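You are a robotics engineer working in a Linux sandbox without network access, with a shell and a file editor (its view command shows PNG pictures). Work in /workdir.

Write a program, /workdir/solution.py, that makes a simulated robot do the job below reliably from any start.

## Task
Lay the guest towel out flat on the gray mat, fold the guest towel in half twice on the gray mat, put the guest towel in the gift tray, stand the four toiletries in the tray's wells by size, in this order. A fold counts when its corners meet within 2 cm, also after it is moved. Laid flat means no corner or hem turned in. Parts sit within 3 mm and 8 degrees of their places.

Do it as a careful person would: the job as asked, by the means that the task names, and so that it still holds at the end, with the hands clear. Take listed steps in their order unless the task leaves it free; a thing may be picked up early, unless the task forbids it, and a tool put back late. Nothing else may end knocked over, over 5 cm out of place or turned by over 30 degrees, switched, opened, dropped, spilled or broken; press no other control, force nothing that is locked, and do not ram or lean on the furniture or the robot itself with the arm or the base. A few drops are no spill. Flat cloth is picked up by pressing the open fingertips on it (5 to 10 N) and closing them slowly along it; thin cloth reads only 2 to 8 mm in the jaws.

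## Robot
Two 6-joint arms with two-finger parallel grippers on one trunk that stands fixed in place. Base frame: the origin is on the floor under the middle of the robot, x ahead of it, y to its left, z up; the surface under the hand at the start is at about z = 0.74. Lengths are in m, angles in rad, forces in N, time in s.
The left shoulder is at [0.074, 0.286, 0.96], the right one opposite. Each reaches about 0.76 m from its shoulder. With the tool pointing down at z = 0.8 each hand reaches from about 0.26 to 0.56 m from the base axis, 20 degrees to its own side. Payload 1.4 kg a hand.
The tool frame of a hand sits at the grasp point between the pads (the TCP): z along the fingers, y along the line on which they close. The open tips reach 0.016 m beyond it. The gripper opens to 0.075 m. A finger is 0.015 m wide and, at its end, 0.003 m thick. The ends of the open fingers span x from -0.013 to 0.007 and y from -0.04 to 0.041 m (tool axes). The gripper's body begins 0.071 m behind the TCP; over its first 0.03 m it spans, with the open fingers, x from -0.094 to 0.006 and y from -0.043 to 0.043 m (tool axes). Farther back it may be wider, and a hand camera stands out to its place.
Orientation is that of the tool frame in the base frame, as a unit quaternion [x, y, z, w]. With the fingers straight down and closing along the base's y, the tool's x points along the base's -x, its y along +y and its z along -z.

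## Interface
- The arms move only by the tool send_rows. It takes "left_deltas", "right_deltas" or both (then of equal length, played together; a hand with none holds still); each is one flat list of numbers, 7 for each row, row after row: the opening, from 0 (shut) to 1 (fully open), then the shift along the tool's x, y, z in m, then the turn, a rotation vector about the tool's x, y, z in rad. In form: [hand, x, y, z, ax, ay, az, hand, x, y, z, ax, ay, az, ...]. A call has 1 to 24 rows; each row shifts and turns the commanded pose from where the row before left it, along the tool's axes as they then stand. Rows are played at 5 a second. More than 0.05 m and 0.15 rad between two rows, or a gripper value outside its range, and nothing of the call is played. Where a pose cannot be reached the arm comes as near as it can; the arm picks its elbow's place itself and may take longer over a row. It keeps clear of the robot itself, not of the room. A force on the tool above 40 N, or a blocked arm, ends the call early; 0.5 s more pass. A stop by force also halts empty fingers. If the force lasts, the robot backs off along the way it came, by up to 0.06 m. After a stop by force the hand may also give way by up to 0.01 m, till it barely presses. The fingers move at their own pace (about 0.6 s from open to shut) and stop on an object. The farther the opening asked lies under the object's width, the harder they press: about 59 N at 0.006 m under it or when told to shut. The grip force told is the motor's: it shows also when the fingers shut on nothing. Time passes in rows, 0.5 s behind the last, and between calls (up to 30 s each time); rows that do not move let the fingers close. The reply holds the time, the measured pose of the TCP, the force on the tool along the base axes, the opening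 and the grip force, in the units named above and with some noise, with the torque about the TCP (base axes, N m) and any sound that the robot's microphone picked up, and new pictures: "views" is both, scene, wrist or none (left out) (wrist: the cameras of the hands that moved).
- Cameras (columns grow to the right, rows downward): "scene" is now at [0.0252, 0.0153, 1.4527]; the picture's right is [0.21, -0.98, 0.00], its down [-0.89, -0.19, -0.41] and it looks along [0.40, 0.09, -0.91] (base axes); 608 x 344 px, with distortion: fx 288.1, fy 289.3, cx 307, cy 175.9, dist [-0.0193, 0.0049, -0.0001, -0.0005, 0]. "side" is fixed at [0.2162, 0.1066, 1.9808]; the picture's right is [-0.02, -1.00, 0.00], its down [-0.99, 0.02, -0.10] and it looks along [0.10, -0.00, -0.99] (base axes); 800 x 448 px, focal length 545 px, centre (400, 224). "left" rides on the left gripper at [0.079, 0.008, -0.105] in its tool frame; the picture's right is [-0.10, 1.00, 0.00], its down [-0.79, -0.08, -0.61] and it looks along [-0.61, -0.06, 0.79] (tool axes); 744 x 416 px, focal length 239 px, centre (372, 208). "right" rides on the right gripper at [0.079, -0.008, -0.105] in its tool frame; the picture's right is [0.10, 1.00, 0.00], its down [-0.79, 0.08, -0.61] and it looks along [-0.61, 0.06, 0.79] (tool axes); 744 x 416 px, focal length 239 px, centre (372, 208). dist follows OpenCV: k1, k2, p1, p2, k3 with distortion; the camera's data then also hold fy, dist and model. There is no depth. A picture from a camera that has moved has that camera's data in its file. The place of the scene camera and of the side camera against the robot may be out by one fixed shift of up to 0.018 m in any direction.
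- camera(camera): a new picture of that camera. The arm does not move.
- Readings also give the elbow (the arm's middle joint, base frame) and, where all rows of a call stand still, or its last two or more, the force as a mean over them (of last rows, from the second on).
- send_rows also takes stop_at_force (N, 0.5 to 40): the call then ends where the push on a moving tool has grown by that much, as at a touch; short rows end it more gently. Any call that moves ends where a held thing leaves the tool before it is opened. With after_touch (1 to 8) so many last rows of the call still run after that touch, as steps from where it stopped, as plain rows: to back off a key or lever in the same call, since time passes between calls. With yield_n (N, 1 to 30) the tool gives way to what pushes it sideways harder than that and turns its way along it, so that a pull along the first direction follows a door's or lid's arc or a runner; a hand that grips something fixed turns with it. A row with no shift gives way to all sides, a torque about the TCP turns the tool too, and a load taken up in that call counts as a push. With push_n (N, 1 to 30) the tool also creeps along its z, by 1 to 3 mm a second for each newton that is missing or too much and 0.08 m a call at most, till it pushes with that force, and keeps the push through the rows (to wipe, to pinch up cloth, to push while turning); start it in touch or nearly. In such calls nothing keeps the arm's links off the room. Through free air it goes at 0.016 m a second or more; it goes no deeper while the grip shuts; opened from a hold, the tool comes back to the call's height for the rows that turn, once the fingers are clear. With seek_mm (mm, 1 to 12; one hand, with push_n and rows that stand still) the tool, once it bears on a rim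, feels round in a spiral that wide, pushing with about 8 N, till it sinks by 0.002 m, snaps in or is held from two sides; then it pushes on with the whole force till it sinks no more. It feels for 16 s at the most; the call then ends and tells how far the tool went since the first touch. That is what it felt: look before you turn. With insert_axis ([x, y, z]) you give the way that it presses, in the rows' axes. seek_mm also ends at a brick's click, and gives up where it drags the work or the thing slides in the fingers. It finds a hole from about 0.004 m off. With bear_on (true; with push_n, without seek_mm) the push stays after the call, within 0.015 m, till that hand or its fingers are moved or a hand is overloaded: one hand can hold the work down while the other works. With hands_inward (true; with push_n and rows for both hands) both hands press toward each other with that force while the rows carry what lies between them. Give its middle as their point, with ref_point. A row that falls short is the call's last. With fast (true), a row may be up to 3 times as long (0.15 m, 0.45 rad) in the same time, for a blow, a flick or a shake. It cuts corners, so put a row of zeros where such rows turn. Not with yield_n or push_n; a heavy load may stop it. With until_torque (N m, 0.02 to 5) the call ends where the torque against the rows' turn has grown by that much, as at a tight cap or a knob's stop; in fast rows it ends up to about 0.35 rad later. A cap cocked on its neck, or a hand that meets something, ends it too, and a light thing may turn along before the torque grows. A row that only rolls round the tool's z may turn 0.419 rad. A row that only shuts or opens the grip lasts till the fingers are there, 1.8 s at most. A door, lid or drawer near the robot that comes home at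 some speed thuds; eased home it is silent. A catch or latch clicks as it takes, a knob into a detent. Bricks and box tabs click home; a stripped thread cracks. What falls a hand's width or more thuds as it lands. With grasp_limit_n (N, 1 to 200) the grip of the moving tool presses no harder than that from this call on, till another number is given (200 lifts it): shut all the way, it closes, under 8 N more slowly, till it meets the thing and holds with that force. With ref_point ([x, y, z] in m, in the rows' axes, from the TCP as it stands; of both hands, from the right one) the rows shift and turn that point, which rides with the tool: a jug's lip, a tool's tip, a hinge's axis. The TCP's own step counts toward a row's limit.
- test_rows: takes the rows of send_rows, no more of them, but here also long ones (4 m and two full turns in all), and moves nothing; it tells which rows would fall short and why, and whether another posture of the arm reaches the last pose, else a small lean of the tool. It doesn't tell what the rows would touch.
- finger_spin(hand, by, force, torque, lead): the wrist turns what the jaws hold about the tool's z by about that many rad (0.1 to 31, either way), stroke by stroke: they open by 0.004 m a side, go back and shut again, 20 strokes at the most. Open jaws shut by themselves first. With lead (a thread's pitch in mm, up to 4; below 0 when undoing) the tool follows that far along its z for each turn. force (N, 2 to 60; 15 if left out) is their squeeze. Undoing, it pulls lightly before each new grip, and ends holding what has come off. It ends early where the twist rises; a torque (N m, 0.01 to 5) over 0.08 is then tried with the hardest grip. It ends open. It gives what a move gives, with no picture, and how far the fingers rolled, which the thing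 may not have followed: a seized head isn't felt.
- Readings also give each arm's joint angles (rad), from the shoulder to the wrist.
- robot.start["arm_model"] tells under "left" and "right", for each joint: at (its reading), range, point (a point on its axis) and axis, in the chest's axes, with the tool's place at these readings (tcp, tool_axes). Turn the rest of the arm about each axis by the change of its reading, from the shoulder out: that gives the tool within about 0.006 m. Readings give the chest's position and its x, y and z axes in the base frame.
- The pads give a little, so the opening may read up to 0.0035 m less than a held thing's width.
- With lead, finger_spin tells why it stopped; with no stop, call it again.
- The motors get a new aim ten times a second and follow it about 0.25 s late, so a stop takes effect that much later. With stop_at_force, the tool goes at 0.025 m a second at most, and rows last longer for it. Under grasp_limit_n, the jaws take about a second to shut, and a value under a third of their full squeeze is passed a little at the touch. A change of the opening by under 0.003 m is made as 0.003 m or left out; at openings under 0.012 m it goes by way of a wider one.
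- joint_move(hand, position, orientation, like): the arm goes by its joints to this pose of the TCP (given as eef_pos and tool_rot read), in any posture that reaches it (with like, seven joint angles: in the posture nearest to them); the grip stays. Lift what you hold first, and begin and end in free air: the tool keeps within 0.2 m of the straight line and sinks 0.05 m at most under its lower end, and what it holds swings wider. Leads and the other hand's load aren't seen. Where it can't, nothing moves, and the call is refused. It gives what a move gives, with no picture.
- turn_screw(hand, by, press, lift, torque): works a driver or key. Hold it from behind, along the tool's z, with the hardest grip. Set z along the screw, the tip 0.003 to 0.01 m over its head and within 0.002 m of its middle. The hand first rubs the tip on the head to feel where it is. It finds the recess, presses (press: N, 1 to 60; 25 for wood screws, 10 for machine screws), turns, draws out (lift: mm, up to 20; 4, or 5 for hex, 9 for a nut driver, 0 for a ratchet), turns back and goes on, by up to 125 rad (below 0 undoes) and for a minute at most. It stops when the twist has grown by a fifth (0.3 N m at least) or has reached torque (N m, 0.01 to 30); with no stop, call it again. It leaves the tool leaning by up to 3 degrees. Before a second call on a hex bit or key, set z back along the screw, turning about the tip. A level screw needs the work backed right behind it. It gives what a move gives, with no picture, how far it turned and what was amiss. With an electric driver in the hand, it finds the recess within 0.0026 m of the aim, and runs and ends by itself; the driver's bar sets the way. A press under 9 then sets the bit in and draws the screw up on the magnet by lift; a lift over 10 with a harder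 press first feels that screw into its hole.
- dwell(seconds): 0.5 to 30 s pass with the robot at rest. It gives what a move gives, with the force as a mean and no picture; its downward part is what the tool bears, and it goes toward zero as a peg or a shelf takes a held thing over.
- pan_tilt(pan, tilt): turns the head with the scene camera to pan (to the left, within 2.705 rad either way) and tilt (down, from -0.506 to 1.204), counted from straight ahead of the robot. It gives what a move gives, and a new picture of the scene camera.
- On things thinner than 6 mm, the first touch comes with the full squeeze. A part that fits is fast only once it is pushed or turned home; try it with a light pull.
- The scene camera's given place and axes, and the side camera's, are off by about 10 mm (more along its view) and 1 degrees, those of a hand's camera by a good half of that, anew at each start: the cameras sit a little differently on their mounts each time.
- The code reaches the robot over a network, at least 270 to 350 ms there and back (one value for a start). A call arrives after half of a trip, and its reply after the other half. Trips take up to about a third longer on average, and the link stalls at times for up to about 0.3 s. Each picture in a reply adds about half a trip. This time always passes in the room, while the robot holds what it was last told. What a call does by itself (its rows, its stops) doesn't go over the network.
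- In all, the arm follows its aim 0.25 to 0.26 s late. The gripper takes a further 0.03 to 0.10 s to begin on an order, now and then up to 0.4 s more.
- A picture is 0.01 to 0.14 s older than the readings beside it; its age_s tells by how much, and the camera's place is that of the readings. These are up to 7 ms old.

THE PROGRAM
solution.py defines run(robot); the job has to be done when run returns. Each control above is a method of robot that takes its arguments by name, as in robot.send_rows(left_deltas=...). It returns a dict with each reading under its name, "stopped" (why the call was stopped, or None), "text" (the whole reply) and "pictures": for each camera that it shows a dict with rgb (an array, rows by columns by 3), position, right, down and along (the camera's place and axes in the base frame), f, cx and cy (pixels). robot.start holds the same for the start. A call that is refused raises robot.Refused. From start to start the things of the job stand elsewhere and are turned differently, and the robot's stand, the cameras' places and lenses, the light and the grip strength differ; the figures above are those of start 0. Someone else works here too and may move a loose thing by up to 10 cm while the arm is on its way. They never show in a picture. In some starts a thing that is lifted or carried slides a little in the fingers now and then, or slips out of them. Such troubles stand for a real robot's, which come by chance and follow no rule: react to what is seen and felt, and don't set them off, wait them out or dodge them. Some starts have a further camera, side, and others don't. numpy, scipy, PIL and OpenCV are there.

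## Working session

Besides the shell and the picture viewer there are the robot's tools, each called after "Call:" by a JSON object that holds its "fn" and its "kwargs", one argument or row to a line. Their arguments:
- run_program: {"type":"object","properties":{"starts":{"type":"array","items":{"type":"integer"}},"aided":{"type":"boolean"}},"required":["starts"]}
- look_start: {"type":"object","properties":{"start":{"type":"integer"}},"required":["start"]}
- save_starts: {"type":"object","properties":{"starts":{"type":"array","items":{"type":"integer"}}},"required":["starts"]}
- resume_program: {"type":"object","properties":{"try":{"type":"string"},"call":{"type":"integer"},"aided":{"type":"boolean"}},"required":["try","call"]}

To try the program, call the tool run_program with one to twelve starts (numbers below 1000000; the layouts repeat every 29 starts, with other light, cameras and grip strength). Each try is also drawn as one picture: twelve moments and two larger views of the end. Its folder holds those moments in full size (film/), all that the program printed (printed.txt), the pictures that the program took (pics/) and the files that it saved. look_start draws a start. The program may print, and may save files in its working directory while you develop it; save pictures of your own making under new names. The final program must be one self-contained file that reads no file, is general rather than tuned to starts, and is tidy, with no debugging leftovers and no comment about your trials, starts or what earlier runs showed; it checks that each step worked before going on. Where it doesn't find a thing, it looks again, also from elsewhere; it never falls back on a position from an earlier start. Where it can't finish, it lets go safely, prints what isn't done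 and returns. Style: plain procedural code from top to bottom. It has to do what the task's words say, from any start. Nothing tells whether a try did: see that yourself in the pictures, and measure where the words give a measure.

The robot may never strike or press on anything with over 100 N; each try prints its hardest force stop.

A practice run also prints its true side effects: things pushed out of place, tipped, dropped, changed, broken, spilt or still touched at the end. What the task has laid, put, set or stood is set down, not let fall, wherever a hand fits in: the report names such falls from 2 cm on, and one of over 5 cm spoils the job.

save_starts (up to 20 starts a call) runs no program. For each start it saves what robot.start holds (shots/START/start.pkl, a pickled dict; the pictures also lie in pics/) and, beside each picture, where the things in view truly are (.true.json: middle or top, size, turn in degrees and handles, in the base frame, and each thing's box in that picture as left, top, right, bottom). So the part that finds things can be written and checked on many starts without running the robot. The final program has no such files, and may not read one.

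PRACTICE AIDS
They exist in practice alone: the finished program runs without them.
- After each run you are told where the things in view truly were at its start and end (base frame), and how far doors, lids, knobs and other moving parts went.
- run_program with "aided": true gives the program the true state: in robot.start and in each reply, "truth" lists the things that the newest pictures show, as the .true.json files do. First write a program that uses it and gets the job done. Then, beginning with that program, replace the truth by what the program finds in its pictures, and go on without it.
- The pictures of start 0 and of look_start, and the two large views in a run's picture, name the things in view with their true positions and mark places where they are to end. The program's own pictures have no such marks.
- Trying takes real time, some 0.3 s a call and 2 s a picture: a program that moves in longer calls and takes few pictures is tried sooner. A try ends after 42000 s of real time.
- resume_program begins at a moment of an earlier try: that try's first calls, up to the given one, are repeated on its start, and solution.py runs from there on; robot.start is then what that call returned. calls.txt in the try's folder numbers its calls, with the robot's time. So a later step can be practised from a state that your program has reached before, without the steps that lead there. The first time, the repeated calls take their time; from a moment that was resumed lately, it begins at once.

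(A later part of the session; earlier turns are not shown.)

```bash
cd /workdir; sed -n 330,660p src/h_cloth.py
```

```text
    A pull above zero favours corners near a place, one below zero those far from it."""
    options = []
    for tip in tips(rim, shown):
        looks = 0.8 * abs(tip["angle"] - 1.57) + pull * length(tip["at"] - place) - 2 * (pull > 0) + 3 * tip["at"][0] + chance * DICE.random()
        for side in (1, -1):
            grip = corner_clamp(tip, False, side)
            options.append((looks + 0.3 * fit_turn("left", grip) + 0.3 * (side > 0), grip))
    cost, grip = min(options, key=lambda option: option[0], default=(np.inf, None))
    return grip if cost < 1.5 + chance else None


def anchor_for(middle):
    """Where a swung corner is best put down: well away from the heap, on its near right, and handy for the right hand."""
    place = state["place"]
    spots = from_frame(plan_grid(0.015, (0.0, -LONG / 2 - 0.06), (0.11, 0.0)).reshape(-1, 2), place)
    far, room = length(spots - middle), room_around(spots)
    cost = 6 * np.abs(spots[:, 0] - middle[0] + 0.09) + 30 * np.maximum(0.295 - far, 0) + 1.5 * np.maximum(far - 0.32, 0)
    cost += 15 * np.maximum(0.045 - room, 0) + 10 * (room < 0.025) + 6 * np.maximum(length(spots - arm_base("right")) - 0.54, 0)
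    best = np.argsort(cost)[:8]
    cost = cost[best] + [0.6 * fit_turn("right", clamp(spot + [0.0, INSET], ray(place[2]), -1)) for spot in spots[best]]
    return np.append(spots[best[cost.argmin()]], place[2] + 0.2)


def swing(grip, middle, low):
    """Open the heap by the held corner, which ends within the right hand's reach; returns where, or None.

    Low, the corner peels the heap open over its far side; otherwise the towel is hung up and trailed out."""
    top = from_frame([0.13, LONG / 2 + 0.07], state["place"])
    anchor = anchor_for(middle if low else top)
    end = landing(from_frame([INSET, 0.0], anchor), left_of(ray(anchor[2])), -grip["side"] if low else 1, play=0.9)
    fit_turn("left", end)
    log("anchor", anchor, anchor[:2] - middle, end["turn"])
    start, first, last = aimed_tip("left")[:2], aimed_angles("left")[0], unwound("left", end["spot"], end["turn"])[0]
    if low:
        out, over = middle[0] + 0.09, min(anchor[1], middle[1] - 0.28)
        stops = [((start + [out, start[1] - 0.03]) / 2, 0.075), ([out, start[1] - 0.04], 0.1), ([out - 0.01, (start[1] + over) / 2 - 0.03], 0.1),
                 ([out - 0.04, over], 0.1), (from_frame([0.05, -0.005], anchor), 0.08)]
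        yaws = np.linspace(first, last, 6)
    else:
        stops = [(start + (top - start) * run, z) for run, z in ((0.2, 0.14), (0.5, 0.26), (0.8, 0.37))] + [(top, 0.46)] * 6
        stops += [(top + (end["spot"] - top) * run, z) for run, z in ((0.06, 0.405), (0.26, 0.305), (0.55, 0.18), (0.85, 0.07))]
        yaws = [first, (first + bearing("left", start)) / 2] + [bearing("left", xy) for xy, _ in stops[1:-1]] + [last]
    track = [(at(xy, CLOTH_TOP + z), (yaw, 0.0, 3.2 * max(z - 0.11, 0))) for (xy, z), yaw in zip([(start, 0.035)] + stops, yaws)]
    if not carry({"left": track + [hover(end, 0.01, 0.025, 0.2)]}, 0.03):
        return None
    move({"left": [clamp_step(end, 0.0, UP * 0.012, 3)]})
    set_down({"left": end})
    return anchor[:2]


def hem_pairs(rim, shown, corner):
    """Pairs of the rim's tips, in the rim's order, each with a doubt that they end a long hem.

    Where a corner is known to lie, its hems may still be gathered into pleats."""
    found, pairs = tips(rim, shown), []

    def run(a, b):
        return (b["index"] - a["index"]) % len(rim) * 0.002

    def short_hem(a, b):
        square = max(a["angle"], b["angle"]) < 1.95
        return square and 0.2 < length(b["at"] - a["at"]) < SHORT + 0.01 and 0.225 < run(a, b) < SHORT + 0.028 and bow(rim, a["at"], b["at"]) < 0.03
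    for a in found:
        for b in found:
            chord = b["at"] - a["at"]
            known = corner is not None and min(length(tip["at"] - corner) for tip in (a, b)) < 0.07
            if 0.13 < length(chord) < LONG + 0.07 and run(a, b) < 0.5 and (known or not short_hem(a, b)):
                beside = any(short_hem(c, a) or short_hem(b, c) for c in found)
                doubt = 4 * sum(max(tip["angle"] - 1.85, 0) for tip in (a, b)) - 0.7 * beside + (-0.5 if known else 0.9 * (corner is not None))
                doubt += (3 if known else 6 if beside else 20) * max(0.3 - run(a, b), 0)
                doubt += 12 * max(run(a, b) - 0.41, 0) + 15 * max(length(chord) - LONG, 0)
                doubt += 4 * (1 - max(a["on"] @ unit(chord), -b["back"] @ unit(chord)))
                doubt += sum(4 * max(2.1 - c["angle"], 0) for c in found if 0 < run(a, c) < run(a, b))
                bulge = ((a["at"] - np.roll(rim, -a["index"], 0)[:int(run(a, b) / 0.002)]) @ left_of(unit(chord))).max()
                pairs.append((doubt + 25 * max(bulge - 0.05, 0), a, b))
    return pairs


def diagonals(rim, shown, corner):
    """Like hem_pairs, for the ends of a towel that has been trailed out by a corner. Spread by these, it shows its other corners."""
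    ends = sorted(tips(rim, shown), key=lambda tip: length(tip["at"] - corner))
    if len(ends) < 2 or length(ends[0]["at"] - corner) > 0.07 or length(ends[0]["at"] - ends[-1]["at"]) < 0.345:
        return []
    return [(-0.4 * ramp(length(a["at"] - b["at"]), 0.36, 0.41), a, b) for a, b in ((ends[0], ends[-1]), (ends[-1], ends[0]))]


def upper_hem(rim, shown):
    """Like hem_pairs, for a towel that lies folded on a diagonal: the long hem of its upper layer, which crosses the lower one."""
    ends = sorted(tips(rim, shown), key=lambda tip: tip["at"][1])
    if len(ends) < 3 or length(ends[-1]["at"] - ends[0]["at"]) < 0.385 or area(rim) > 0.68 * LONG * SHORT:
        return []
    right, left, options = ends[0], ends[-1], [(0.017, [])]
    for tip in ends[1:-1]:
        if (right["at"] - tip["at"]) @ left_of(unit(left["at"] - right["at"])) > 0.1:
            for beside, end, pair in ((left, right, (-1.0, right, tip)), (right, left, (-1.0, tip, left))):
                if 0.19 < length(tip["at"] - beside["at"]) < 0.3 < length(tip["at"] - end["at"]) < 0.41:
                    options.append((line_strength(state["view"], rim, tip["at"], end["at"]) + 0.005 * (end is left), [pair]))
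    log("upper", [(round(float(s), 3), true_pair(p[0][1]["at"], p[0][2]["at"])) for s, p in options[1:]])
    return max(options, key=lambda option: option[0])[1]


def awaited_hem(rim, shown, ends):
    """Like hem_pairs, for a hem whose ends have been pushed to about these places."""
    near = [[tip for tip in tips(rim, shown) if length(tip["at"] - end) < 0.055] for end in ends]
    return [(-1.0, *(min(found, key=lambda tip: tip["angle"]) for found in near))] if near and all(near) else []


def lean_apart(grips):
    """Lean hands that work close together away from each other."""
    for hand, other in (HANDS, HANDS[::-1]):
        across = grips[other]["spot"] - grips[hand]["spot"]
        grips[hand]["tilt"] = np.sign(across @ ray(grips[hand]["yaw"])) * np.clip((0.25 - length(across)) / 0.16, 0, 0.4)


def hem_grips(rim, a, b, near, inset, tucked):
    """Grips for both hands on the hem between two tips.

    What a straight hem lacks in length may be tucked in at one hand's end; that hand grips past the tuck, so that it falls open."""
    straight, tuck, grips = bow(rim, a["at"], b["at"]) < 0.025, LONG - length(a["at"] - b["at"]), {}
    for hand, tip in (("right", b if near else a), ("left", a if near else b)):
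        past = straight and hand == tucked and 0.03 < tuck < 0.085
        wide = straight and tuck < (0.03 if tucked else 0.04) and (tip["angle"] < 1.62 or hand == "right")
        grips[hand] = corner_clamp(tip, tip is a, -1 if near else 1, min(tuck + 0.022, 0.085) if past else inset if wide else INSET)
        grips[hand]["tuck"] = tuck * past
    if any(grip["tuck"] for grip in grips.values()):
        lean_apart(grips)
    return grips


def could_grip(hand, grip, shift):
    spot = grip["spot"] + shift
    return 0.19 < length(spot - arm_base(hand)) < 0.66 and fit_turn(hand, {**grip, "spot": spot}) < 5


def shift_for(rim, grips):
    """A push that brings both grips within the hands' reach and room, or None: where, how far, and where the corners then lie.

    It is made on the towel's leading side, so that the rest follows."""
    spots, depth = depths(rim)
    for shift in np.array([[0, 5], [0, -5], [-5, 0], [4, 0], [-4, 6], [-4, -6], [4, 6], [0, 10], [0, -10], [-9, 0], [-7, 9], [-7, -9]]) / 100:
        if room_around(rim + shift).min() > min(room_around(rim).min(), 0.03) - 0.002 and (rim + shift)[:, 0].min() > 0.2:
            if stays_up(rim, shift) and all(could_grip(h, grip, 0.8 * shift) for h, grip in grips.items()):
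                lead, aside = in_frame(spots, np.append(rim.mean(0), heading(shift))).T
                fit = lead - 0.5 * np.abs(aside) + 4 * np.minimum(depth, 0.035) + 2 * np.minimum(room_around(spots + shift), 0.06)
                fit -= 2 * np.maximum(0.27 - spots[:, 0] - min(shift[0], 0), 0)
                return spots[fit.argmax()], shift, {h: grip["corner"] + 0.8 * shift for h, grip in grips.items()}
    return None


def pull_for(rim, grips):
    """Like shift_for, for a far corner beyond the right hand's reach: it alone is pushed, and the cloth before it buckles."""
    grip, other = grips["right"], grips["left"]
    hem = unit(grip["corner"] - other["corner"])
    shifts = plan_grid(0.025, (-0.15, -0.1), (-0.04, 0.01)).reshape(-1, 2)
    places = grip["corner"] + shifts
    free = (room_around(places) > 0.045) & (places[:, 0] > rim[:, 0].min() + 0.09) & stays_up(rim, shifts)
    for shift in shifts[free][np.argsort(length(shifts[free] * [1, 1.3]))]:
        drawn = hem * max(shift @ hem, 0)
        if could_grip("right", grip, 0.85 * shift) and could_grip("left", other, drawn):
            return grip["corner"] - 0.05 * hem - 0.028 * left_of(hem), shift, {"right": grip["corner"] + shift, "left": other["corner"] + drawn}
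    return None


def long_hem(rim, pairs, far_doubt, inset, tucked, may_push):
    """Grips for both hands on the least doubtful pair of tips, or None, and the push that the towel needs for them, or None.

    A far doubt below zero doubts near hems. The right hand reaches a far corner more easily by its other hem."""
    pairs = [(doubt + max(far_doubt * np.sign(b["at"][1] - a["at"][1]), 0), a, b) for doubt, a, b in pairs]
    best = np.inf, None, None
    for doubt, a, b in sorted((pair for pair in pairs if pair[0] < max(1.5, far_doubt - 0.5)), key=lambda pair: pair[0])[:4]:
        run = unit(b["at"] - a["at"])[1]
        for near, other_hem in [(run < 0, False)] + [(run >= 0, False)] * int(abs(run) < 0.45) + [(False, True)] * int(run > 0.45):
            price = doubt + 0.45 * other_hem
            if price >= best[0]:
                continue
            grips = hem_grips(rim, a, b, near, inset, None if other_hem else tucked)
            if other_hem:
                grips["right"] = {**corner_clamp(a, False, 1), "tuck": 0.0}
            cost = sum(fit_turn(h, grip) for h, grip in grips.items())
            log("pair", true_pair(a["at"], b["at"]), other_hem, round(doubt, 2), round(cost, 2), length(a["at"] - b["at"]), [g["inset"] for g in grips.values()], a["angle"], b["angle"])
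            if cost < 11.2:
                best = price, grips, None
            elif may_push and price + 0.4 < best[0]:
                push = shift_for(rim, grips) or not near and pull_for(rim, grips)
                best = (price + 0.4, grips, push) if push else best
    return best[1:]


def take_anew(hand, grips):
    """Find a corner that has shifted in the hand's own picture, and grip it there."""
    grip = grips[hand]
    if not travel({hand: (at(grip["spot"], 0.82), grip["turn"] * [1, 0, 0] + [0, 0, grip["turn"][1]])}, JAW, "wrist"):
        return False
    rim, shown = outline(seen(hand), grip["corner"], 0.11, 0.002)
    near = [] if rim is None else [tip for tip in tips(rim, shown) if length(tip["at"] - grip["corner"]) < 0.06]
    log("anew", hand, len(near))
    if near:
        grip.update(corner_clamp(min(near, key=lambda tip: tip["angle"]), grip["onward"], grip["side"], grip["inset"]), tilt=grip["tilt"])
    return bool(near) and take({hand: grip}, rim)


def take_both(grips, rim):
    """Grip a hem with both hands; where its ends lie close, the left one first draws its end out of the right one's way."""
    def taken(hands):
        return take({h: grips[h] for h in hands}, rim) or all(holding(h) or take_anew(h, grips) for h in hands)
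    apart = grips["left"]["spot"] - grips["right"]["spot"]
    if length(apart) > 0.25 or any(grip["tuck"] for grip in grips.values()):
        return taken(HANDS)
    if not taken(["left"]):
        return False
    tip, angles = aimed_tip("left"), aimed_angles("left") * [1, 0, 1]
    aside = np.maximum(tip[:2] + unit(unit(apart) + [0, 1]) * (0.27 - length(apart)), [min(tip[0], state["place"][0]), -1])
    return carry({"left": [(tip + UP * 0.025, angles), (at(aside, 0.79), angles)]}, 0.03) and taken(["right"])


def spread(held):
    """With a long hem in both hands: hang the towel, draw the hem taut, and lay the towel down toward the robot."""
    place, hang, lifts = state["place"], SHORT - DEPTH, {}
    sideways = {h: SIDE[h] * (LONG / 2 - grip["inset"] - grip["tuck"] - 0.001) for h, grip in held.items()}
    for hand, grip in held.items():
        start, first = aimed_tip(hand), aimed_angles(hand) * [1, 0, 1]
        top, wish = from_frame([0.1, sideways[hand] - SIDE[hand] * 0.018], place), np.array([place[2] + np.pi / 2, 0, first[2]])
        lifts[hand] = [(at(start[:2] + (top - start[:2]) * run - grip["inward"] * back, max(MAT_TOP + z, start[2])), first + (wish - first) * run)
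                       for run, back, z in ((0.0, 0.01, 0.025), (0.4, 0.035, 0.07), (0.8, 0.02, 0.18), (1, 0.0, 0.29), (1, 0.0, 0.29))]
    if not carry(lifts, 0.035, DEV_SCENE):
        return False
    sideways = {h: sideways[h] - SIDE[h] * 0.018 for h in HANDS}
    for stage in range(7):
        if stage:
            sideways = {h: sideways[h] + (SIDE[h] * 0.009 if stage < 3 else 0.018 * (h == "left")) for h in HANDS}
            move({h: [air_step(h, at(from_frame([0.1, sideways[h]], place), lift[-1][0][2]), lift[-1][1], rows=2), step()]
                  for h, lift in lifts.items()})
        lacking = sideways["left"] - sideways["right"] - length(fingertip("left") - fingertip("right"))
        log("stretch", stage, lacking)
        if lacking > (0.014 if stage < 2 else 0.008) or not all(holding(h) for h in HANDS):
            sideways = {h: sideways[h] - SIDE[h] * max(lacking / 2 - 0.003, 0) for h in HANDS}
            break
    tw("hung1")
    grips = {h: landing(from_frame([0.0, sideways[h]], place), ray(place[2]), -1) for h in HANDS}
    lean_apart(grips)
    for drag in (0.05, 0.035, 0.02, 0.005):
        costs = [steady_tilt(h, grip, lambda grip: laying(grip, hang, drag)) for h, grip in grips.items()]
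        if max(costs) < 10:
            break
    log("spread", lacking, drag, costs, [g["turn"] for g in grips.values()])
    tracks = {h: laying(grip, hang, drag) for h, grip in grips.items()}
    if not carry({h: track[:1] * 4 + track[1:] for h, track in tracks.items()}, 0.028):
        return False
    poise(grips)
    set_down(grips)
    return True


def lay_flat(lies):
    """Open the towel out until it lies flat at the work place; returns its rim, or None.

    It lies "heaped" as at the start, "askew" after a fold that hasn't worked, "unhandy" for the first fold, or "anyhow"."""
    best, spreads, stalled, swings, pushes, misses, corner, awaited = 0.0, 0, 0, 0, 0, 0, None, []
    for attempt in range(45):
        rim, shown = towel_outline()
        tw("look")
        uneven, opened, middle = unevenness(rim, shown, np.array([SHORT, LONG])), area(rim) / (LONG * SHORT), rim.mean(0)
        astray = np.abs(in_frame(middle, state["place"]) - [SHORT / 2, 0]).max()
        log("uneven", uneven, opened, lies, spreads, stalled, round(astray, 3))
        on_mat = box_distance(in_frame(rim, state["mat"]), MAT).max() < 0.002
        if uneven.max() < 1 and astray < 0.04 and on_mat and (attempt or lies != "unhandy"):
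            return rim
        if spent() > 1:
            break
        if misses > 2 or (room_around(rim) < -0.005).mean() > 0.35:
            state["fetches"] += 1
            if state["fetches"] > 12:
                raise LookupError("the towel can't be picked up")
            fetch(rim)
            let_go()
            lies, misses, corner = "anyhow", 0, None
            continue
        if lies == "heaped" and not attempt:
            anchor = anchor_for(middle)[:2]
            crowded = max(0.3 - length(anchor - middle), 0) + max(0.055 - room_around(anchor), 0)
            if crowded > 0.02:
                slide(middle, ray(state["place"][2] + np.pi / 2) * min(crowded + 0.01, 0.09))
                continue
        if opened > best + 0.03:
            best, stalled = opened, 0
        if spreads:
            far_doubt = -0.8 if stalled % 2 or opened < 0.66 and not stalled else 0.5
        else:
            far_doubt = 3.0 if lies == "heaped" and swings == 1 else 0.3
        pairs = hem_pairs(rim, shown, corner)
        if corner is not None and (lies != "heaped" or swings > 1):
            pairs = [(doubt + 20 * max(0.3 - length(a["at"] - b["at"]), 0), a, b) for doubt, a, b in pairs] + diagonals(rim, shown, corner)
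        sure = awaited_hem(rim, shown, awaited) or (upper_hem(rim, shown) if spreads and stalled < 3 else [])
        promising = sure or opened > (0.31 if swings or lies == "anyhow" else 0.68) and stalled < 1 + 3 * ramp(best, 0.5, 0.9)
        tucked = (None, "right", "right", "left", "right", "left")[min(spreads, 4 + spreads % 2)]
        grips, push = long_hem(rim, sure or pairs, far_doubt, 0.045 + 0.02 * (stalled > 1), tucked, pushes < 2) if promising else (None, None)
        if push:
            spot, shift, ends = push
            log("push", spot, shift)
            slide(spot, shift)
            awaited = [ends[h] for h in (HANDS if grips["left"]["onward"] else HANDS[::-1])]
            pushes, corner = pushes + 1, None if corner is None else corner + shift
            continue
        if grips:
            done = take_both(grips, rim) and spread(grips)
            best = 0.0 if done and corner is not None else best
            spreads, stalled, corner = spreads + done, stalled + 1, None if done or stalled else corner
            if not done and holding("left") and not holding("right") and aimed_tip("left")[2] > 0.82:
                log("LOST")
                open_hands(["right"])
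                park(["right"])
                corner = swing(grips["left"], middle, False)
                best, spreads, swings = 0.0, 0, swings + 1
        else:
            if lies == "askew" and not swings:
                grip = free_corner(rim, shown, state["corners"], 14, 0.7 * misses)
            elif sure:
                grip = free_corner(rim, shown, max((tip["at"] for tip in sure[0][1:]), key=lambda place: place[0]), 14, 0.7 * misses)
            else:
                grip = free_corner(rim, shown, middle if corner is None else corner, -8, 0.7 * (attempt > 1))
            corner = swing(grip, middle, lies == "heaped" and not swings) if grip and take({"left": grip}, rim) else None
            done = corner is not None
            best, spreads, swings = 0.0, 0, swings + done
        pushes, awaited, misses = 0, [], 0 if done else misses + 1
        if not done: log("MISS")
        let_go()
    return None
```

```bash
cd /workdir; cat src/g_towel.py src/dev.py src/x22.py; cat tools/chain.py
```

```text
# ---------------------------------------------------------------- seeing the towel

LONG, SHORT, CLOTH_TOP = 0.376, 0.258, 0.745


def cloth(view):
    glare = (view["rgb"][..., 2] > 245) * (view["yellow"] < -0.04)
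    return ramp(np.maximum(-view["yellow"], 2.6 * view["red"] * glare), 0.12, 0.22) * (view["red"] > -0.05) * ~view["hidden"]


def outline(view, centre, size, cell, z=CLOTH_TOP):
    """The rim of the largest patch of cloth around a place, anticlockwise, and which of its points are really seen."""
    grid = plan_grid(cell, centre - size, centre + size)
    pixels = project(view, at(grid, z))
    mask = grown(grown(sample(cloth(view), pixels) > 0.5, 1), -1)
    rims = cv2.findContours(mask.astype(np.uint8), cv2.RETR_EXTERNAL, cv2.CHAIN_APPROX_NONE)[0]
    rim = max(rims, key=cv2.contourArea)[:, 0, ::-1] if rims else []
    if len(rim) * cell < 0.08:
        return None, None
    blind = sample(view["hidden"], pixels, 1.0) > 0
    blind[[0, -1]] = blind[:, [0, -1]] = True
    points, shown = grid[rim[:, 0], rim[:, 1]], ~grown(blind, 3)[rim[:, 0], rim[:, 1]]
    run = np.append(0, np.cumsum(length(np.roll(points, -1, 0) - points)))
    even = np.searchsorted(run, np.arange(0, run[-1], 0.002)) % len(points)
    points, shown = points[even], shown[even]
    return (points, shown) if area(points) > 0 else (points[::-1], shown[::-1])


def area(rim):
    return 0.5 * (left_of(rim) * np.roll(rim, -1, 0)).sum()


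def within(rim, points):
    """How far these places lie inside the rim."""
    return np.array([cv2.pointPolygonTest(rim.astype(np.float32), point, True) for point in points.astype(np.float32).tolist()])


def bends(rim, span):
    """Which way an anticlockwise rim runs on and back from each of its points, and the angle within."""
    onward, back = unit(np.roll(rim, -span, 0) - rim), unit(np.roll(rim, span, 0) - rim)
    return onward, back, np.arctan2((left_of(onward) * back).sum(1), (onward * back).sum(1)) % (2 * np.pi)


def tips(rim, shown):
    """The rim's pointed places: where, their angle, and which way the rim runs on from them and back."""
    span = min(16, len(rim) // 5)
    angle = bends(rim, span)[2]
    sharpest = (angle == ndimage.minimum_filter1d(angle, span, mode="wrap")) & (angle < 2.3) & shown
    found = []
    for k in np.nonzero(sharpest)[0]:
        around = np.roll(rim, span + 2 - k, 0)[:2 * span + 5]
        on, back = unit(around[-3:].mean(0) - around[span + 5:span + 8].mean(0)), unit(around[:3].mean(0) - around[span - 3:span].mean(0))
        nose = around[span - 3:span + 8]
        found.append(dict(at=nose[np.argmin(nose @ (on + back))], angle=angle[k], index=k, on=on, back=back))
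    return found


def towel_outline(thick=0.004):
    """The rim of the towel, which lies so thick, and which of its points are really seen; looks from elsewhere if it has to."""
    for view in other_views():
        rim, shown = outline(view, state["mat"][:2], 0.6, 0.002, MAT_TOP + thick)
        if rim is not None:
            state["view"], floor = view, ground(rim.mean(0))
            return (rim, shown) if floor == MAT_TOP else outline(view, state["mat"][:2], 0.6, 0.002, floor + thick)
    raise LookupError("the towel is not to be seen")


def drift(view, rim, spot, size, z=CLOTH_TOP):
    """How far a hand camera sees the cloth around a spot shifted from this rim; None where they don't match."""
    near, shown = outline(view, spot, size + 0.03, 0.0015, z)
    near = [] if near is None else near[shown & (length(near - spot) < size)]
    if len(near) < 15:
        return None
    tree, shift = cKDTree(np.vstack([rim, (rim + np.roll(rim, 1, 0)) / 2])), np.zeros(2)
    for cell, blur in ((0.003, 0.005), (0.0005, 0.003)):
        shifts = shift + plan_grid(cell, [-6 * cell] * 2, [6.5 * cell] * 2).reshape(-1, 2)
        match = np.exp(-0.5 * (tree.query(near - shifts[:, None])[0] / blur) ** 2).mean(1)
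        shift = shifts[np.argmax(match - (length(shifts) / 0.05) ** 2)]
    return shift if match.max() > 0.35 else None


def bow(rim, a, b):
    """How far the rim strays from the straight line between two of its points."""
    first, last = (np.argmin(length(rim - p)) for p in (a, b))
    between = np.roll(rim, -first, 0)[:(last - first) % len(rim) + 1]
    return np.abs((between - a) @ left_of(unit(b - a))).max()


def line_strength(view, rim, a, b):
    """How clearly a picture shows an edge on the cloth that runs about from one place to another."""
    line, across = np.linspace(0.9 * a + 0.1 * b, 0.2 * a + 0.8 * b, 60), left_of(unit(b - a))
    line = line[within(rim, line) > 0.012]
    if len(line) < 12:
        return 0.0
    offsets = np.linspace(*plan_grid(0.002, (-0.02, -0.02), (0.021, 0.021)).reshape(-1, 2).T, len(line)).T[..., None]
    one, middle, other = (sample(view["light"], project(view, at(line + across * (offsets + d), CLOTH_TOP))) for d in (-0.004, 0, 0.004))
    return max(np.abs(np.median(one - other, 1)).max(), np.median(one + other - 2 * middle, 1).max())


def corners_of(rim):
    """Where the sides of a four-sided rim meet: near left, near right, far right, far left."""
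    angle = wrap(np.radians(cv2.minAreaRect(rim.astype(np.float32))[2]), np.pi / 2)
    corners = []
    for k in np.argmax(rim @ ray(angle + np.pi * np.array([0.75, 1.25, 1.75, 0.25])).T, 0):
        around = np.roll(rim, -k, 0)
        sides = [cv2.fitLine(part.astype(np.float32), cv2.DIST_L2, 0, 1e-4, 1e-4)[:, 0] for part in (around[7:35], around[-34:-6])]
        normals = np.array([left_of(side[:2]) for side in sides])
        square = abs(np.linalg.det(normals)) > 0.7
        corners.append(np.linalg.solve(normals, [n @ side[2:] for n, side in zip(normals, sides)]) if square else rim[k])
    return np.array(corners, float)


def unevenness(rim, shown, size):
    """How far the rim is from a rectangle of this size (ahead, sideways); 1 is the limit."""
    corners = corners_of(rim)
    after = np.roll(corners, -1, 0)
    sides = length(after - corners) - np.tile(size[::-1] - 0.007, 2)
    diagonals = length(corners[:2] - corners[2:]) - length(size - 0.007)
    cut = cKDTree(rim).query(corners)[0]
    bows = [bow(rim, a, b) for a, b in zip(corners, after)]
    return np.array([np.abs(sides).max() / 0.015, np.abs(diagonals).max() / 0.018, cut.max() / 0.0088, max(bows) / 0.016, 2.0 * (~shown).any()])


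def corner_near(view, guess, ahead, outward, z):
    """Where a hand camera sees the corner that points ahead and outward, near a guess; None if it doesn't."""
    rim, shown = outline(view, guess, 0.09, 0.0015, z)
    if rim is None or not shown.any():
        return None
    a, b = ((rim[shown] - guess) @ np.column_stack([ahead, outward])).T
    tip = np.argmax(a + 0.6 * b)
    hem = a[(np.abs(b - b[tip] + 0.025) < 0.017) & (np.abs(a - a[tip]) < 0.012)]
    side = b[(np.abs(a - a[tip] + 0.017) < 0.01) & (np.abs(b - b[tip]) < 0.01)]
    return guess + ahead * np.median(hem) + outward * np.median(side) if min(len(hem), len(side)) > 3 else None


def edge_near(view, guess, ahead, outward, z):
    """Like corner_near, for a corner that is hidden: by the hem that runs up to it."""
    rim, shown = outline(view, guess - outward * 0.04, 0.09, 0.0015, z)
    a, b = ((rim[shown] - guess) @ np.column_stack([ahead, outward])).T if rim is not None else np.zeros((2, 0))
    on = (np.abs(a) < 0.035) & (np.abs(b + 0.047) < 0.035)
    if on.sum() < 12:
        return None
    a, b = a[on], b[on]
    slope = ((a - a.mean()) * (b - b.mean())).sum() / (((b - b.mean()) ** 2).sum() + 0.002)
    return guess + ahead * np.median(a - slope * b)


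def packet_pose(rim, expected):
    """The middle and heading of a four-sided rim, the heading nearest to an expected one, and half its length and width."""
    angle = expected + wrap(np.radians(cv2.minAreaRect(rim.astype(np.float32))[2]) - expected, np.pi / 2)
    low, high = np.percentile(in_frame(rim, np.array([0.0, 0.0, angle])), [2, 98], axis=0)
    return np.append(from_frame((low + high) / 2, np.array([0.0, 0.0, angle])), angle), (high - low) / 2


def steps_along(light):
    """How sharply a picture changes from row to row, along the straight piece that shows it best."""
    v, u = np.meshgrid(np.arange(-14, 15), np.arange(-14, 15))
    found = []
    for slope in np.linspace(-0.6, 0.6, 11):
        across, along = u * np.cos(slope) + v * np.sin(slope), v * np.cos(slope) - u * np.sin(slope)
        odd = across * np.exp(-0.5 * (across / 1.2) ** 2 - 0.5 * (along / 6) ** 2)
        found.append(np.abs(cv2.filter2D(light, -1, (2 * odd / np.abs(odd).sum()).astype(np.float32))))
    return np.max(found, 0)


def corner_stack(view, guess, axes, z):
    """The top layer's corner and those that stick out from under it, along two outward axes, and how smooth the top is.

    None if the picture doesn't show them."""
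    cell = 0.00075
    grid = plan_grid(cell, (-0.085, -0.085), (0.04, 0.04))
    pixels = project(view, at(guess + grid @ axes, z))
    on, blind = grown(grown(sample(cloth(view), pixels) > 0.5, 2), -2), sample(view["hidden"], pixels, 1.0) > 0
    if blind[length(grid + 0.008) < 0.02].any() or on.mean() < 0.15:
        return None
    light = sample(view["light"], pixels)
    steps = steps_along(light), steps_along(light.T.copy()).T
    strength = np.maximum(*steps)
    limit = max(0.012, 3 * np.percentile(strength[on], 25))
    labels = ndimage.label(grown(on & (strength < limit), -1))[0]
    top = labels == 1 + np.bincount(labels[(grid < -0.025).all(-1)], minlength=2)[1:].argmax()
    i, j = np.unravel_index(np.argmax(np.where(top, grid.sum(-1), -1)), top.shape)
    runs = steps[0][i:, max(j - 4, 0):j + 1].mean(1), steps[1][max(i - 4, 0):i + 1, j:].mean(0)
    corner = grid[i, j] + cell * np.array([np.argmax((run > limit) & (run >= np.roll(run, -1))) for run in runs])
    inner = (np.abs(grid - corner + 0.028) < 0.02).all(-1) & ~grown(blind, 8)
    rim = max(cv2.findContours(grown(grown(on, -1), 1).astype(np.uint8), cv2.RETR_EXTERNAL, cv2.CHAIN_APPROX_NONE)[0], key=len)
    rim = grid[rim[:, 0, 1], rim[:, 0, 0]]
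    rim = rim if area(rim) > 0 else rim[::-1]
    onward, back, angle = bends(rim, 7)
    sharp = (angle == ndimage.minimum_filter1d(angle, 7, mode="wrap")) & (angle < 2.15) & ((onward + back).max(1) < 0.2)
    outer = np.vstack([rim[sharp & (rim > -0.045).all(1)], rim[np.argmax(rim.sum(1))]])
    return np.vstack([corner + [0.0012, 0.0], outer - 0.001]), top[inner].sum() / max(inner.sum(), 300)


def widest(points):
    return length(points[:, None] - points).max()


def peek_at_stack(corner, axes, z):
    """Look down on stacked corners with a hand's camera; returns what corner_stack tells, or None."""
    middle, options = corner - 0.01 * axes.sum(0), []
    for hand in [h for h in HANDS if length(middle - arm_base(h)) < 0.68]:
        for extra, eye in ((0.0, (0.02, 0.02, 0.16)), (0.5, (0.02, 0.02, 0.19)), (0.6, (-0.01, 0.03, 0.17)), (0.6, (0.03, -0.01, 0.17))):
            goal, cost = peek_pose(hand, at(middle + eye[:2] @ axes, z + eye[2]), at(middle, z))
            options.append((cost + extra + 2 * length(middle - arm_base(hand)) + 0.3 * (hand == "right"), hand, goal))
    for cost, hand, goal in sorted(options, key=lambda option: option[0])[:4]:
        park([other for other in HANDS if other != hand])
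        if cost < 12 and travel({hand: goal}, JAW, "wrist"):
            found = corner_stack(seen(hand), corner, axes, z)
            dev_stack(found, corner, axes, cost)
            if found:
                return found
    return None

# ---- DEV
import os, pickle, time as _time
np.set_printoptions(precision=4,suppress=True,linewidth=200)
def startno(): return int(os.getcwd().split('start')[-1].split('_')[0])
def log(*a):
    with open('log.txt','a') as f: print(f"[{state['reply']['time_s']:.0f}]" if state else '',*a,file=f)
class Spy:
    def __init__(s,robot):
        os.makedirs('pics',exist_ok=True); s.r=robot; s.start=robot.start; s.Refused=robot.Refused; s.seen=set(os.listdir('pics')); s.n=0; s.t0=_time.time(); s.truth=robot.start.get('truth'); s.known={}; s.note(s.truth)
        s.rec('start',{},robot.start,sorted(f for f in s.seen if f.endswith('png')))
    def note(s,t):
        for th in (t if isinstance(t,list) else t['things']) if t else []:
            if 'centre' in th: s.known[th['name']]=th
    def rec(s,name,kw,r,files):
        d={k:v for k,v in r.items() if k!='pictures'}
        d['pictures']={c:{k:v for k,v in p.items() if k!='rgb'} for c,p in (r.get('pictures') or {}).items()}
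        with open('trace.pkl','ab') as f: pickle.dump(dict(n=s.n,call=name,kw=kw,reply=d,files=files,real=_time.time()-s.t0,aim=dict(state.get('aim',{})),mount=dict(state.get('mount',{})),st={k:state.get(k) for k in ('error','head','cast','mat','mount','tray','solids','things')}),f)
    def __getattr__(s,name):
        fn=getattr(s.r,name)
        def call(**kw):
            r=fn(**kw); s.n+=1
            now=set(os.listdir('pics')); files=sorted(f for f in now-s.seen if f.endswith('png')); s.seen=now
            s.rec(name,kw,r,files)
            if r.get('truth'): s.truth=r['truth']; s.note(s.truth)
            hs=[h for h in HANDS if h+'_deltas' in kw]
            with open('log.txt','a') as f:
                print(f"  #{s.n} t={r.get('time_s')} real={_time.time()-s.t0:.0f} {name}",{k:(len(v)//7 if 'deltas' in k else v) for k,v in kw.items()},
                  *[f"{h[0]} {r[h+'_eef_pos']} F{r[h+'_ft_force']} w{r[h+'_grip_width']} g{r[h+'_finger_force']}" for h in hs if h+'_eef_pos' in r],(r.get('stopped') or '')[:90],['NOTE '+l[:170] for l in r['text'].split('\n') if 'out of reach' in l or 'leant' in l or 'sound' in l or 'thud' in l] or '',files,file=f)
            return r
        return call
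def true_thing(name): return state['robot'].known.get(name)
def tw(tag=''):
    T=true_thing('guest towel')
    if T is None: log(tag,'no towel'); return state.get('T')
    c=np.array(T['own_corners']); state['T']=c
    log(tag,'TOWEL',c.tolist(),'open',T['lies_open'],'top',T['top_z'],'edges',np.round(np.linalg.norm(c-np.roll(c,-1,0),axis=1),3),'diag',np.round(np.linalg.norm(c[:2]-c[2:],axis=1),3))
    return c
def truth_solids():
    t,b=true_thing('gift tray'),true_thing('black prep board')
    if t: state['tray']=np.array([*t['centre'][:2],np.radians(t['yaw'])]); state['solids'].update(tray_solids(state['tray']))
    state['solids']['board']=(np.array([*b['centre'][:2],np.radians(b['yaw']+90)]) if b else state['mat']+[-0.01,-0.28,0],BOARD_HALF,0,BOARD_TOP)
    for k in ['hand cream pot','bath salts tube','rose oil vial','balm stick']:
        t=true_thing(k)
        if t: state['solids'][k]=(np.array([*t['centre'][:2],0]),np.zeros(2),max(t['size'][:2])/2,t['foot_top_z'][1])
def next_job():
    import json,fcntl
    with open('/workdir/tmp/queue.json','r+') as f:
        fcntl.flock(f,fcntl.LOCK_EX); q=json.load(f); job=q.pop(0); f.seek(0); f.truncate(); json.dump(q,f)
    return job
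def restore(run):
    t=state['reply']['time_s']; tr=[]
    with open(f'/workdir/runs/{run}/trace.pkl','rb') as f:
        while True:
            try: tr.append(pickle.load(f))
            except EOFError: break
    k=min(range(len(tr)-1),key=lambda k:abs((tr[k]['reply'].get('time_s') or -9)-t))
    state.update({a:b for a,b in tr[k+1]['st'].items() if b is not None}); state['aim']=tr[k+1]['aim']
    state['sent']={h:reading_for(h,*state['aim'][h]) for h in HANDS}
    state['jaw']={h:(0.0 if grip_width(h)<0.015 else min(grip_width(h),JAW)) for h in HANDS}
    for e in tr[:k+1]: state['robot'].note(e['reply'].get('truth'))
    log('restored',run,tr[k]['n'],t,tr[k]['reply']['time_s'])
def play(legs,**k):
    return move({h:[l[h] for l in legs] for h in legs[0]},**k)
NAMES={'pot':'hand cream pot','tube':'bath salts tube','vial':'rose oil vial','balm':'balm stick'}
def off_truth(name,foot,axes):
    t=true_thing(NAMES[name])
    return 'no truth' if t is None else f"off {np.round((foot+axes[:,2]*TOILETRIES[name][4]/2-t['centre'])*1000,1)} tilt {np.degrees(np.arccos(min(axes[2,2],1))):.0f}/{t['tilt']}"
def truth_in_well(name):
    t,y=true_thing(NAMES[name]),true_thing('gift tray')
    if t is None or y is None: return 'no truth'
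    return f"TRUE {np.round((t['centre'][:2]-from_frame([WELL_LINE,WELLS[name][0]],np.array([*y['centre'][:2],np.radians(y['yaw'])])))*1000,1)} z {t['foot_top_z'][0]} tilt {t['tilt']}"
def true_pair(a,b):
    if state.get('T') is None: return '??'
    return ''.join('ABCD'[d.argmin()] if d.min()<0.02 else '-' for d in [length(state['T'][:,:2]-p) for p in (a,b)])
def dev_late(): return state['reply']['time_s']>state.get('late',1e9)

DEV_VIEWS,DEV_SCENE,DEV_BOTH=None,None,None
END=1900
def now(): return state['reply']['time_s']
def fake(): return 'fake' in os.getcwd()
def spent(): return 1.01*(now()>END)
def dev_strip(): tw('fold1')
def dev_stack(found,corner,axes,cost): tw('peek'); log('stack',None if found is None else (np.round(corner+found[0]@axes,4).tolist(),round(float(found[1]),2)),axes.tolist(),round(cost,2))
real_look_around,job=look_around,run
def look_around():
    if fake(): survey(); truth_solids(); return True
    ok=real_look_around(); log('survey',ok,state.get('mat'),state.get('tray'),true_thing('gift tray'),state['solids'].get('board')); state['late']=END+150
    return ok
if 'fake' in os.getcwd():
    def take_stock(s): return s
def run(robot):
    try: job(Spy(robot))
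    except Exception:
        import traceback; log('ERROR',traceback.format_exc()); print(traceback.format_exc()[-300:])
if fake(): FOUR_LAYERS=0.001
# true corner offsets (cm) per fold cycle. strip: top rel. bottom (al outward, ac outward) at L and R; packet: layers 2,3,4 rel. the bottom one
import re,glob,sys,numpy as np,pickle
def cycles(run):
  out=[]
  for d in sorted(glob.glob(f'/workdir/runs/{run}_start*')):
    try: L=[l for l in open(d+'/log.txt') if not l.startswith('  #')]
    except: continue
    cur=None; hd=None; last=None
    for l in L:
        m=re.match(r'\[(\d+)\] packet \[(.*?)\] \[(.*?)\]',l)
        if m: hd=float(m[2].split()[2]); half=np.array(m[3].split(),float)
        if '] FLAT' in l: cur=dict(start=d.split('start')[-1],run=run,t=int(l[1:l.index(']')]),strip=[],stacks=[],st={}); out.append(cur); continue
        if cur is None: continue
        m=re.match(r'\[(\d+)\] (fold1|fold2|after \w+) TOWEL (\[\[.*?\]\]) open \S+ top (\S+)',l)
        if m and not cur.get('over'):
            c=np.array(eval(m[3]))*100; a=np.array([np.cos(hd),np.sin(hd)]); M=np.array([a,[-a[1],a[0]]]).T
            if m[2]=='fold1':
                if 'fold2' in cur['st']: cur['over']=1; continue
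                y=np.argsort(c[:,1]); R=y[:2][np.argsort(c[y[:2],2])]; Lf=y[2:][np.argsort(c[y[2:],2])]
                if 'order' not in cur: cur['order']=[R[0],R[1],Lf[1],Lf[0]]
                c=c[cur['order']]; cur['R']=(c[1]-c[0])[:2]@M; cur['L']=(c[2]-c[3])[:2]@M*[-1,1]
            elif 'order' in cur:
                c=c[cur['order']]; k=m[2].replace('after ','')
                if k=='fold2' and k in cur['st']: k='again'
                if k in cur['st'] and k!='again': k+='2'
                cur['st'][k]=dict(o=(c[1:,:2]-c[0,:2])@M,z=c[:,2]-c[:,2].min(),span=np.linalg.norm(c[:,None,:2]-c[:,:2],axis=-1).max(),half=half,t=int(m[1]),c=c/100); last=k
        m=re.match(r'\[\d+\] STRIP (\S+) (\S+)',l)
        if m: cur['strip'].append((float(m[1]),float(m[2])))
        m=re.match(r'\[\d+\] (FOLD|TRAY) (\S+)',l)
        if m and last in cur['st']: cur['st'][last]['meas']=float(m[2])*100
        m=re.match(r'\[\d+\] carry (\w+) (\S+)',l)
        if m and 'carry' not in cur: cur['carry']=m[1][0]+m[2]
        m=re.match(r'\[\d+\] hanging (\S+)',l)
        if m and 'hang' not in cur: cur['hang']=float(m[1])*1000
        if 'STATE askew' in l or 'STATE anyhow' in l: cur['over']=1
  return out
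f=lambda v:' '.join('%+.1f'%x for x in np.ravel(v))
if __name__=='__main__':
  for run in sys.argv[1:]:
    for c in cycles(run):
        if 'R' not in c: continue
        print(c['start'],c['t'],'R',f(c['R']),'L',f(c['L']),'m',' '.join('%.0f/%.1f'%(w*1000,s*100) for w,s in c['strip']),c.get('carry',''),c.get('hang',''))
        for k,s in c['st'].items():
            if k in('fold2','stroke','slide','tray','nudge'): print('      %-6s al %s ac %s z%.1f span %.1f'%(k,f(s['o'][:,0]),f(s['o'][:,1]),s['z'].max(),s['span']),'m%.1f'%s['meas'] if 'meas' in s else '')
```

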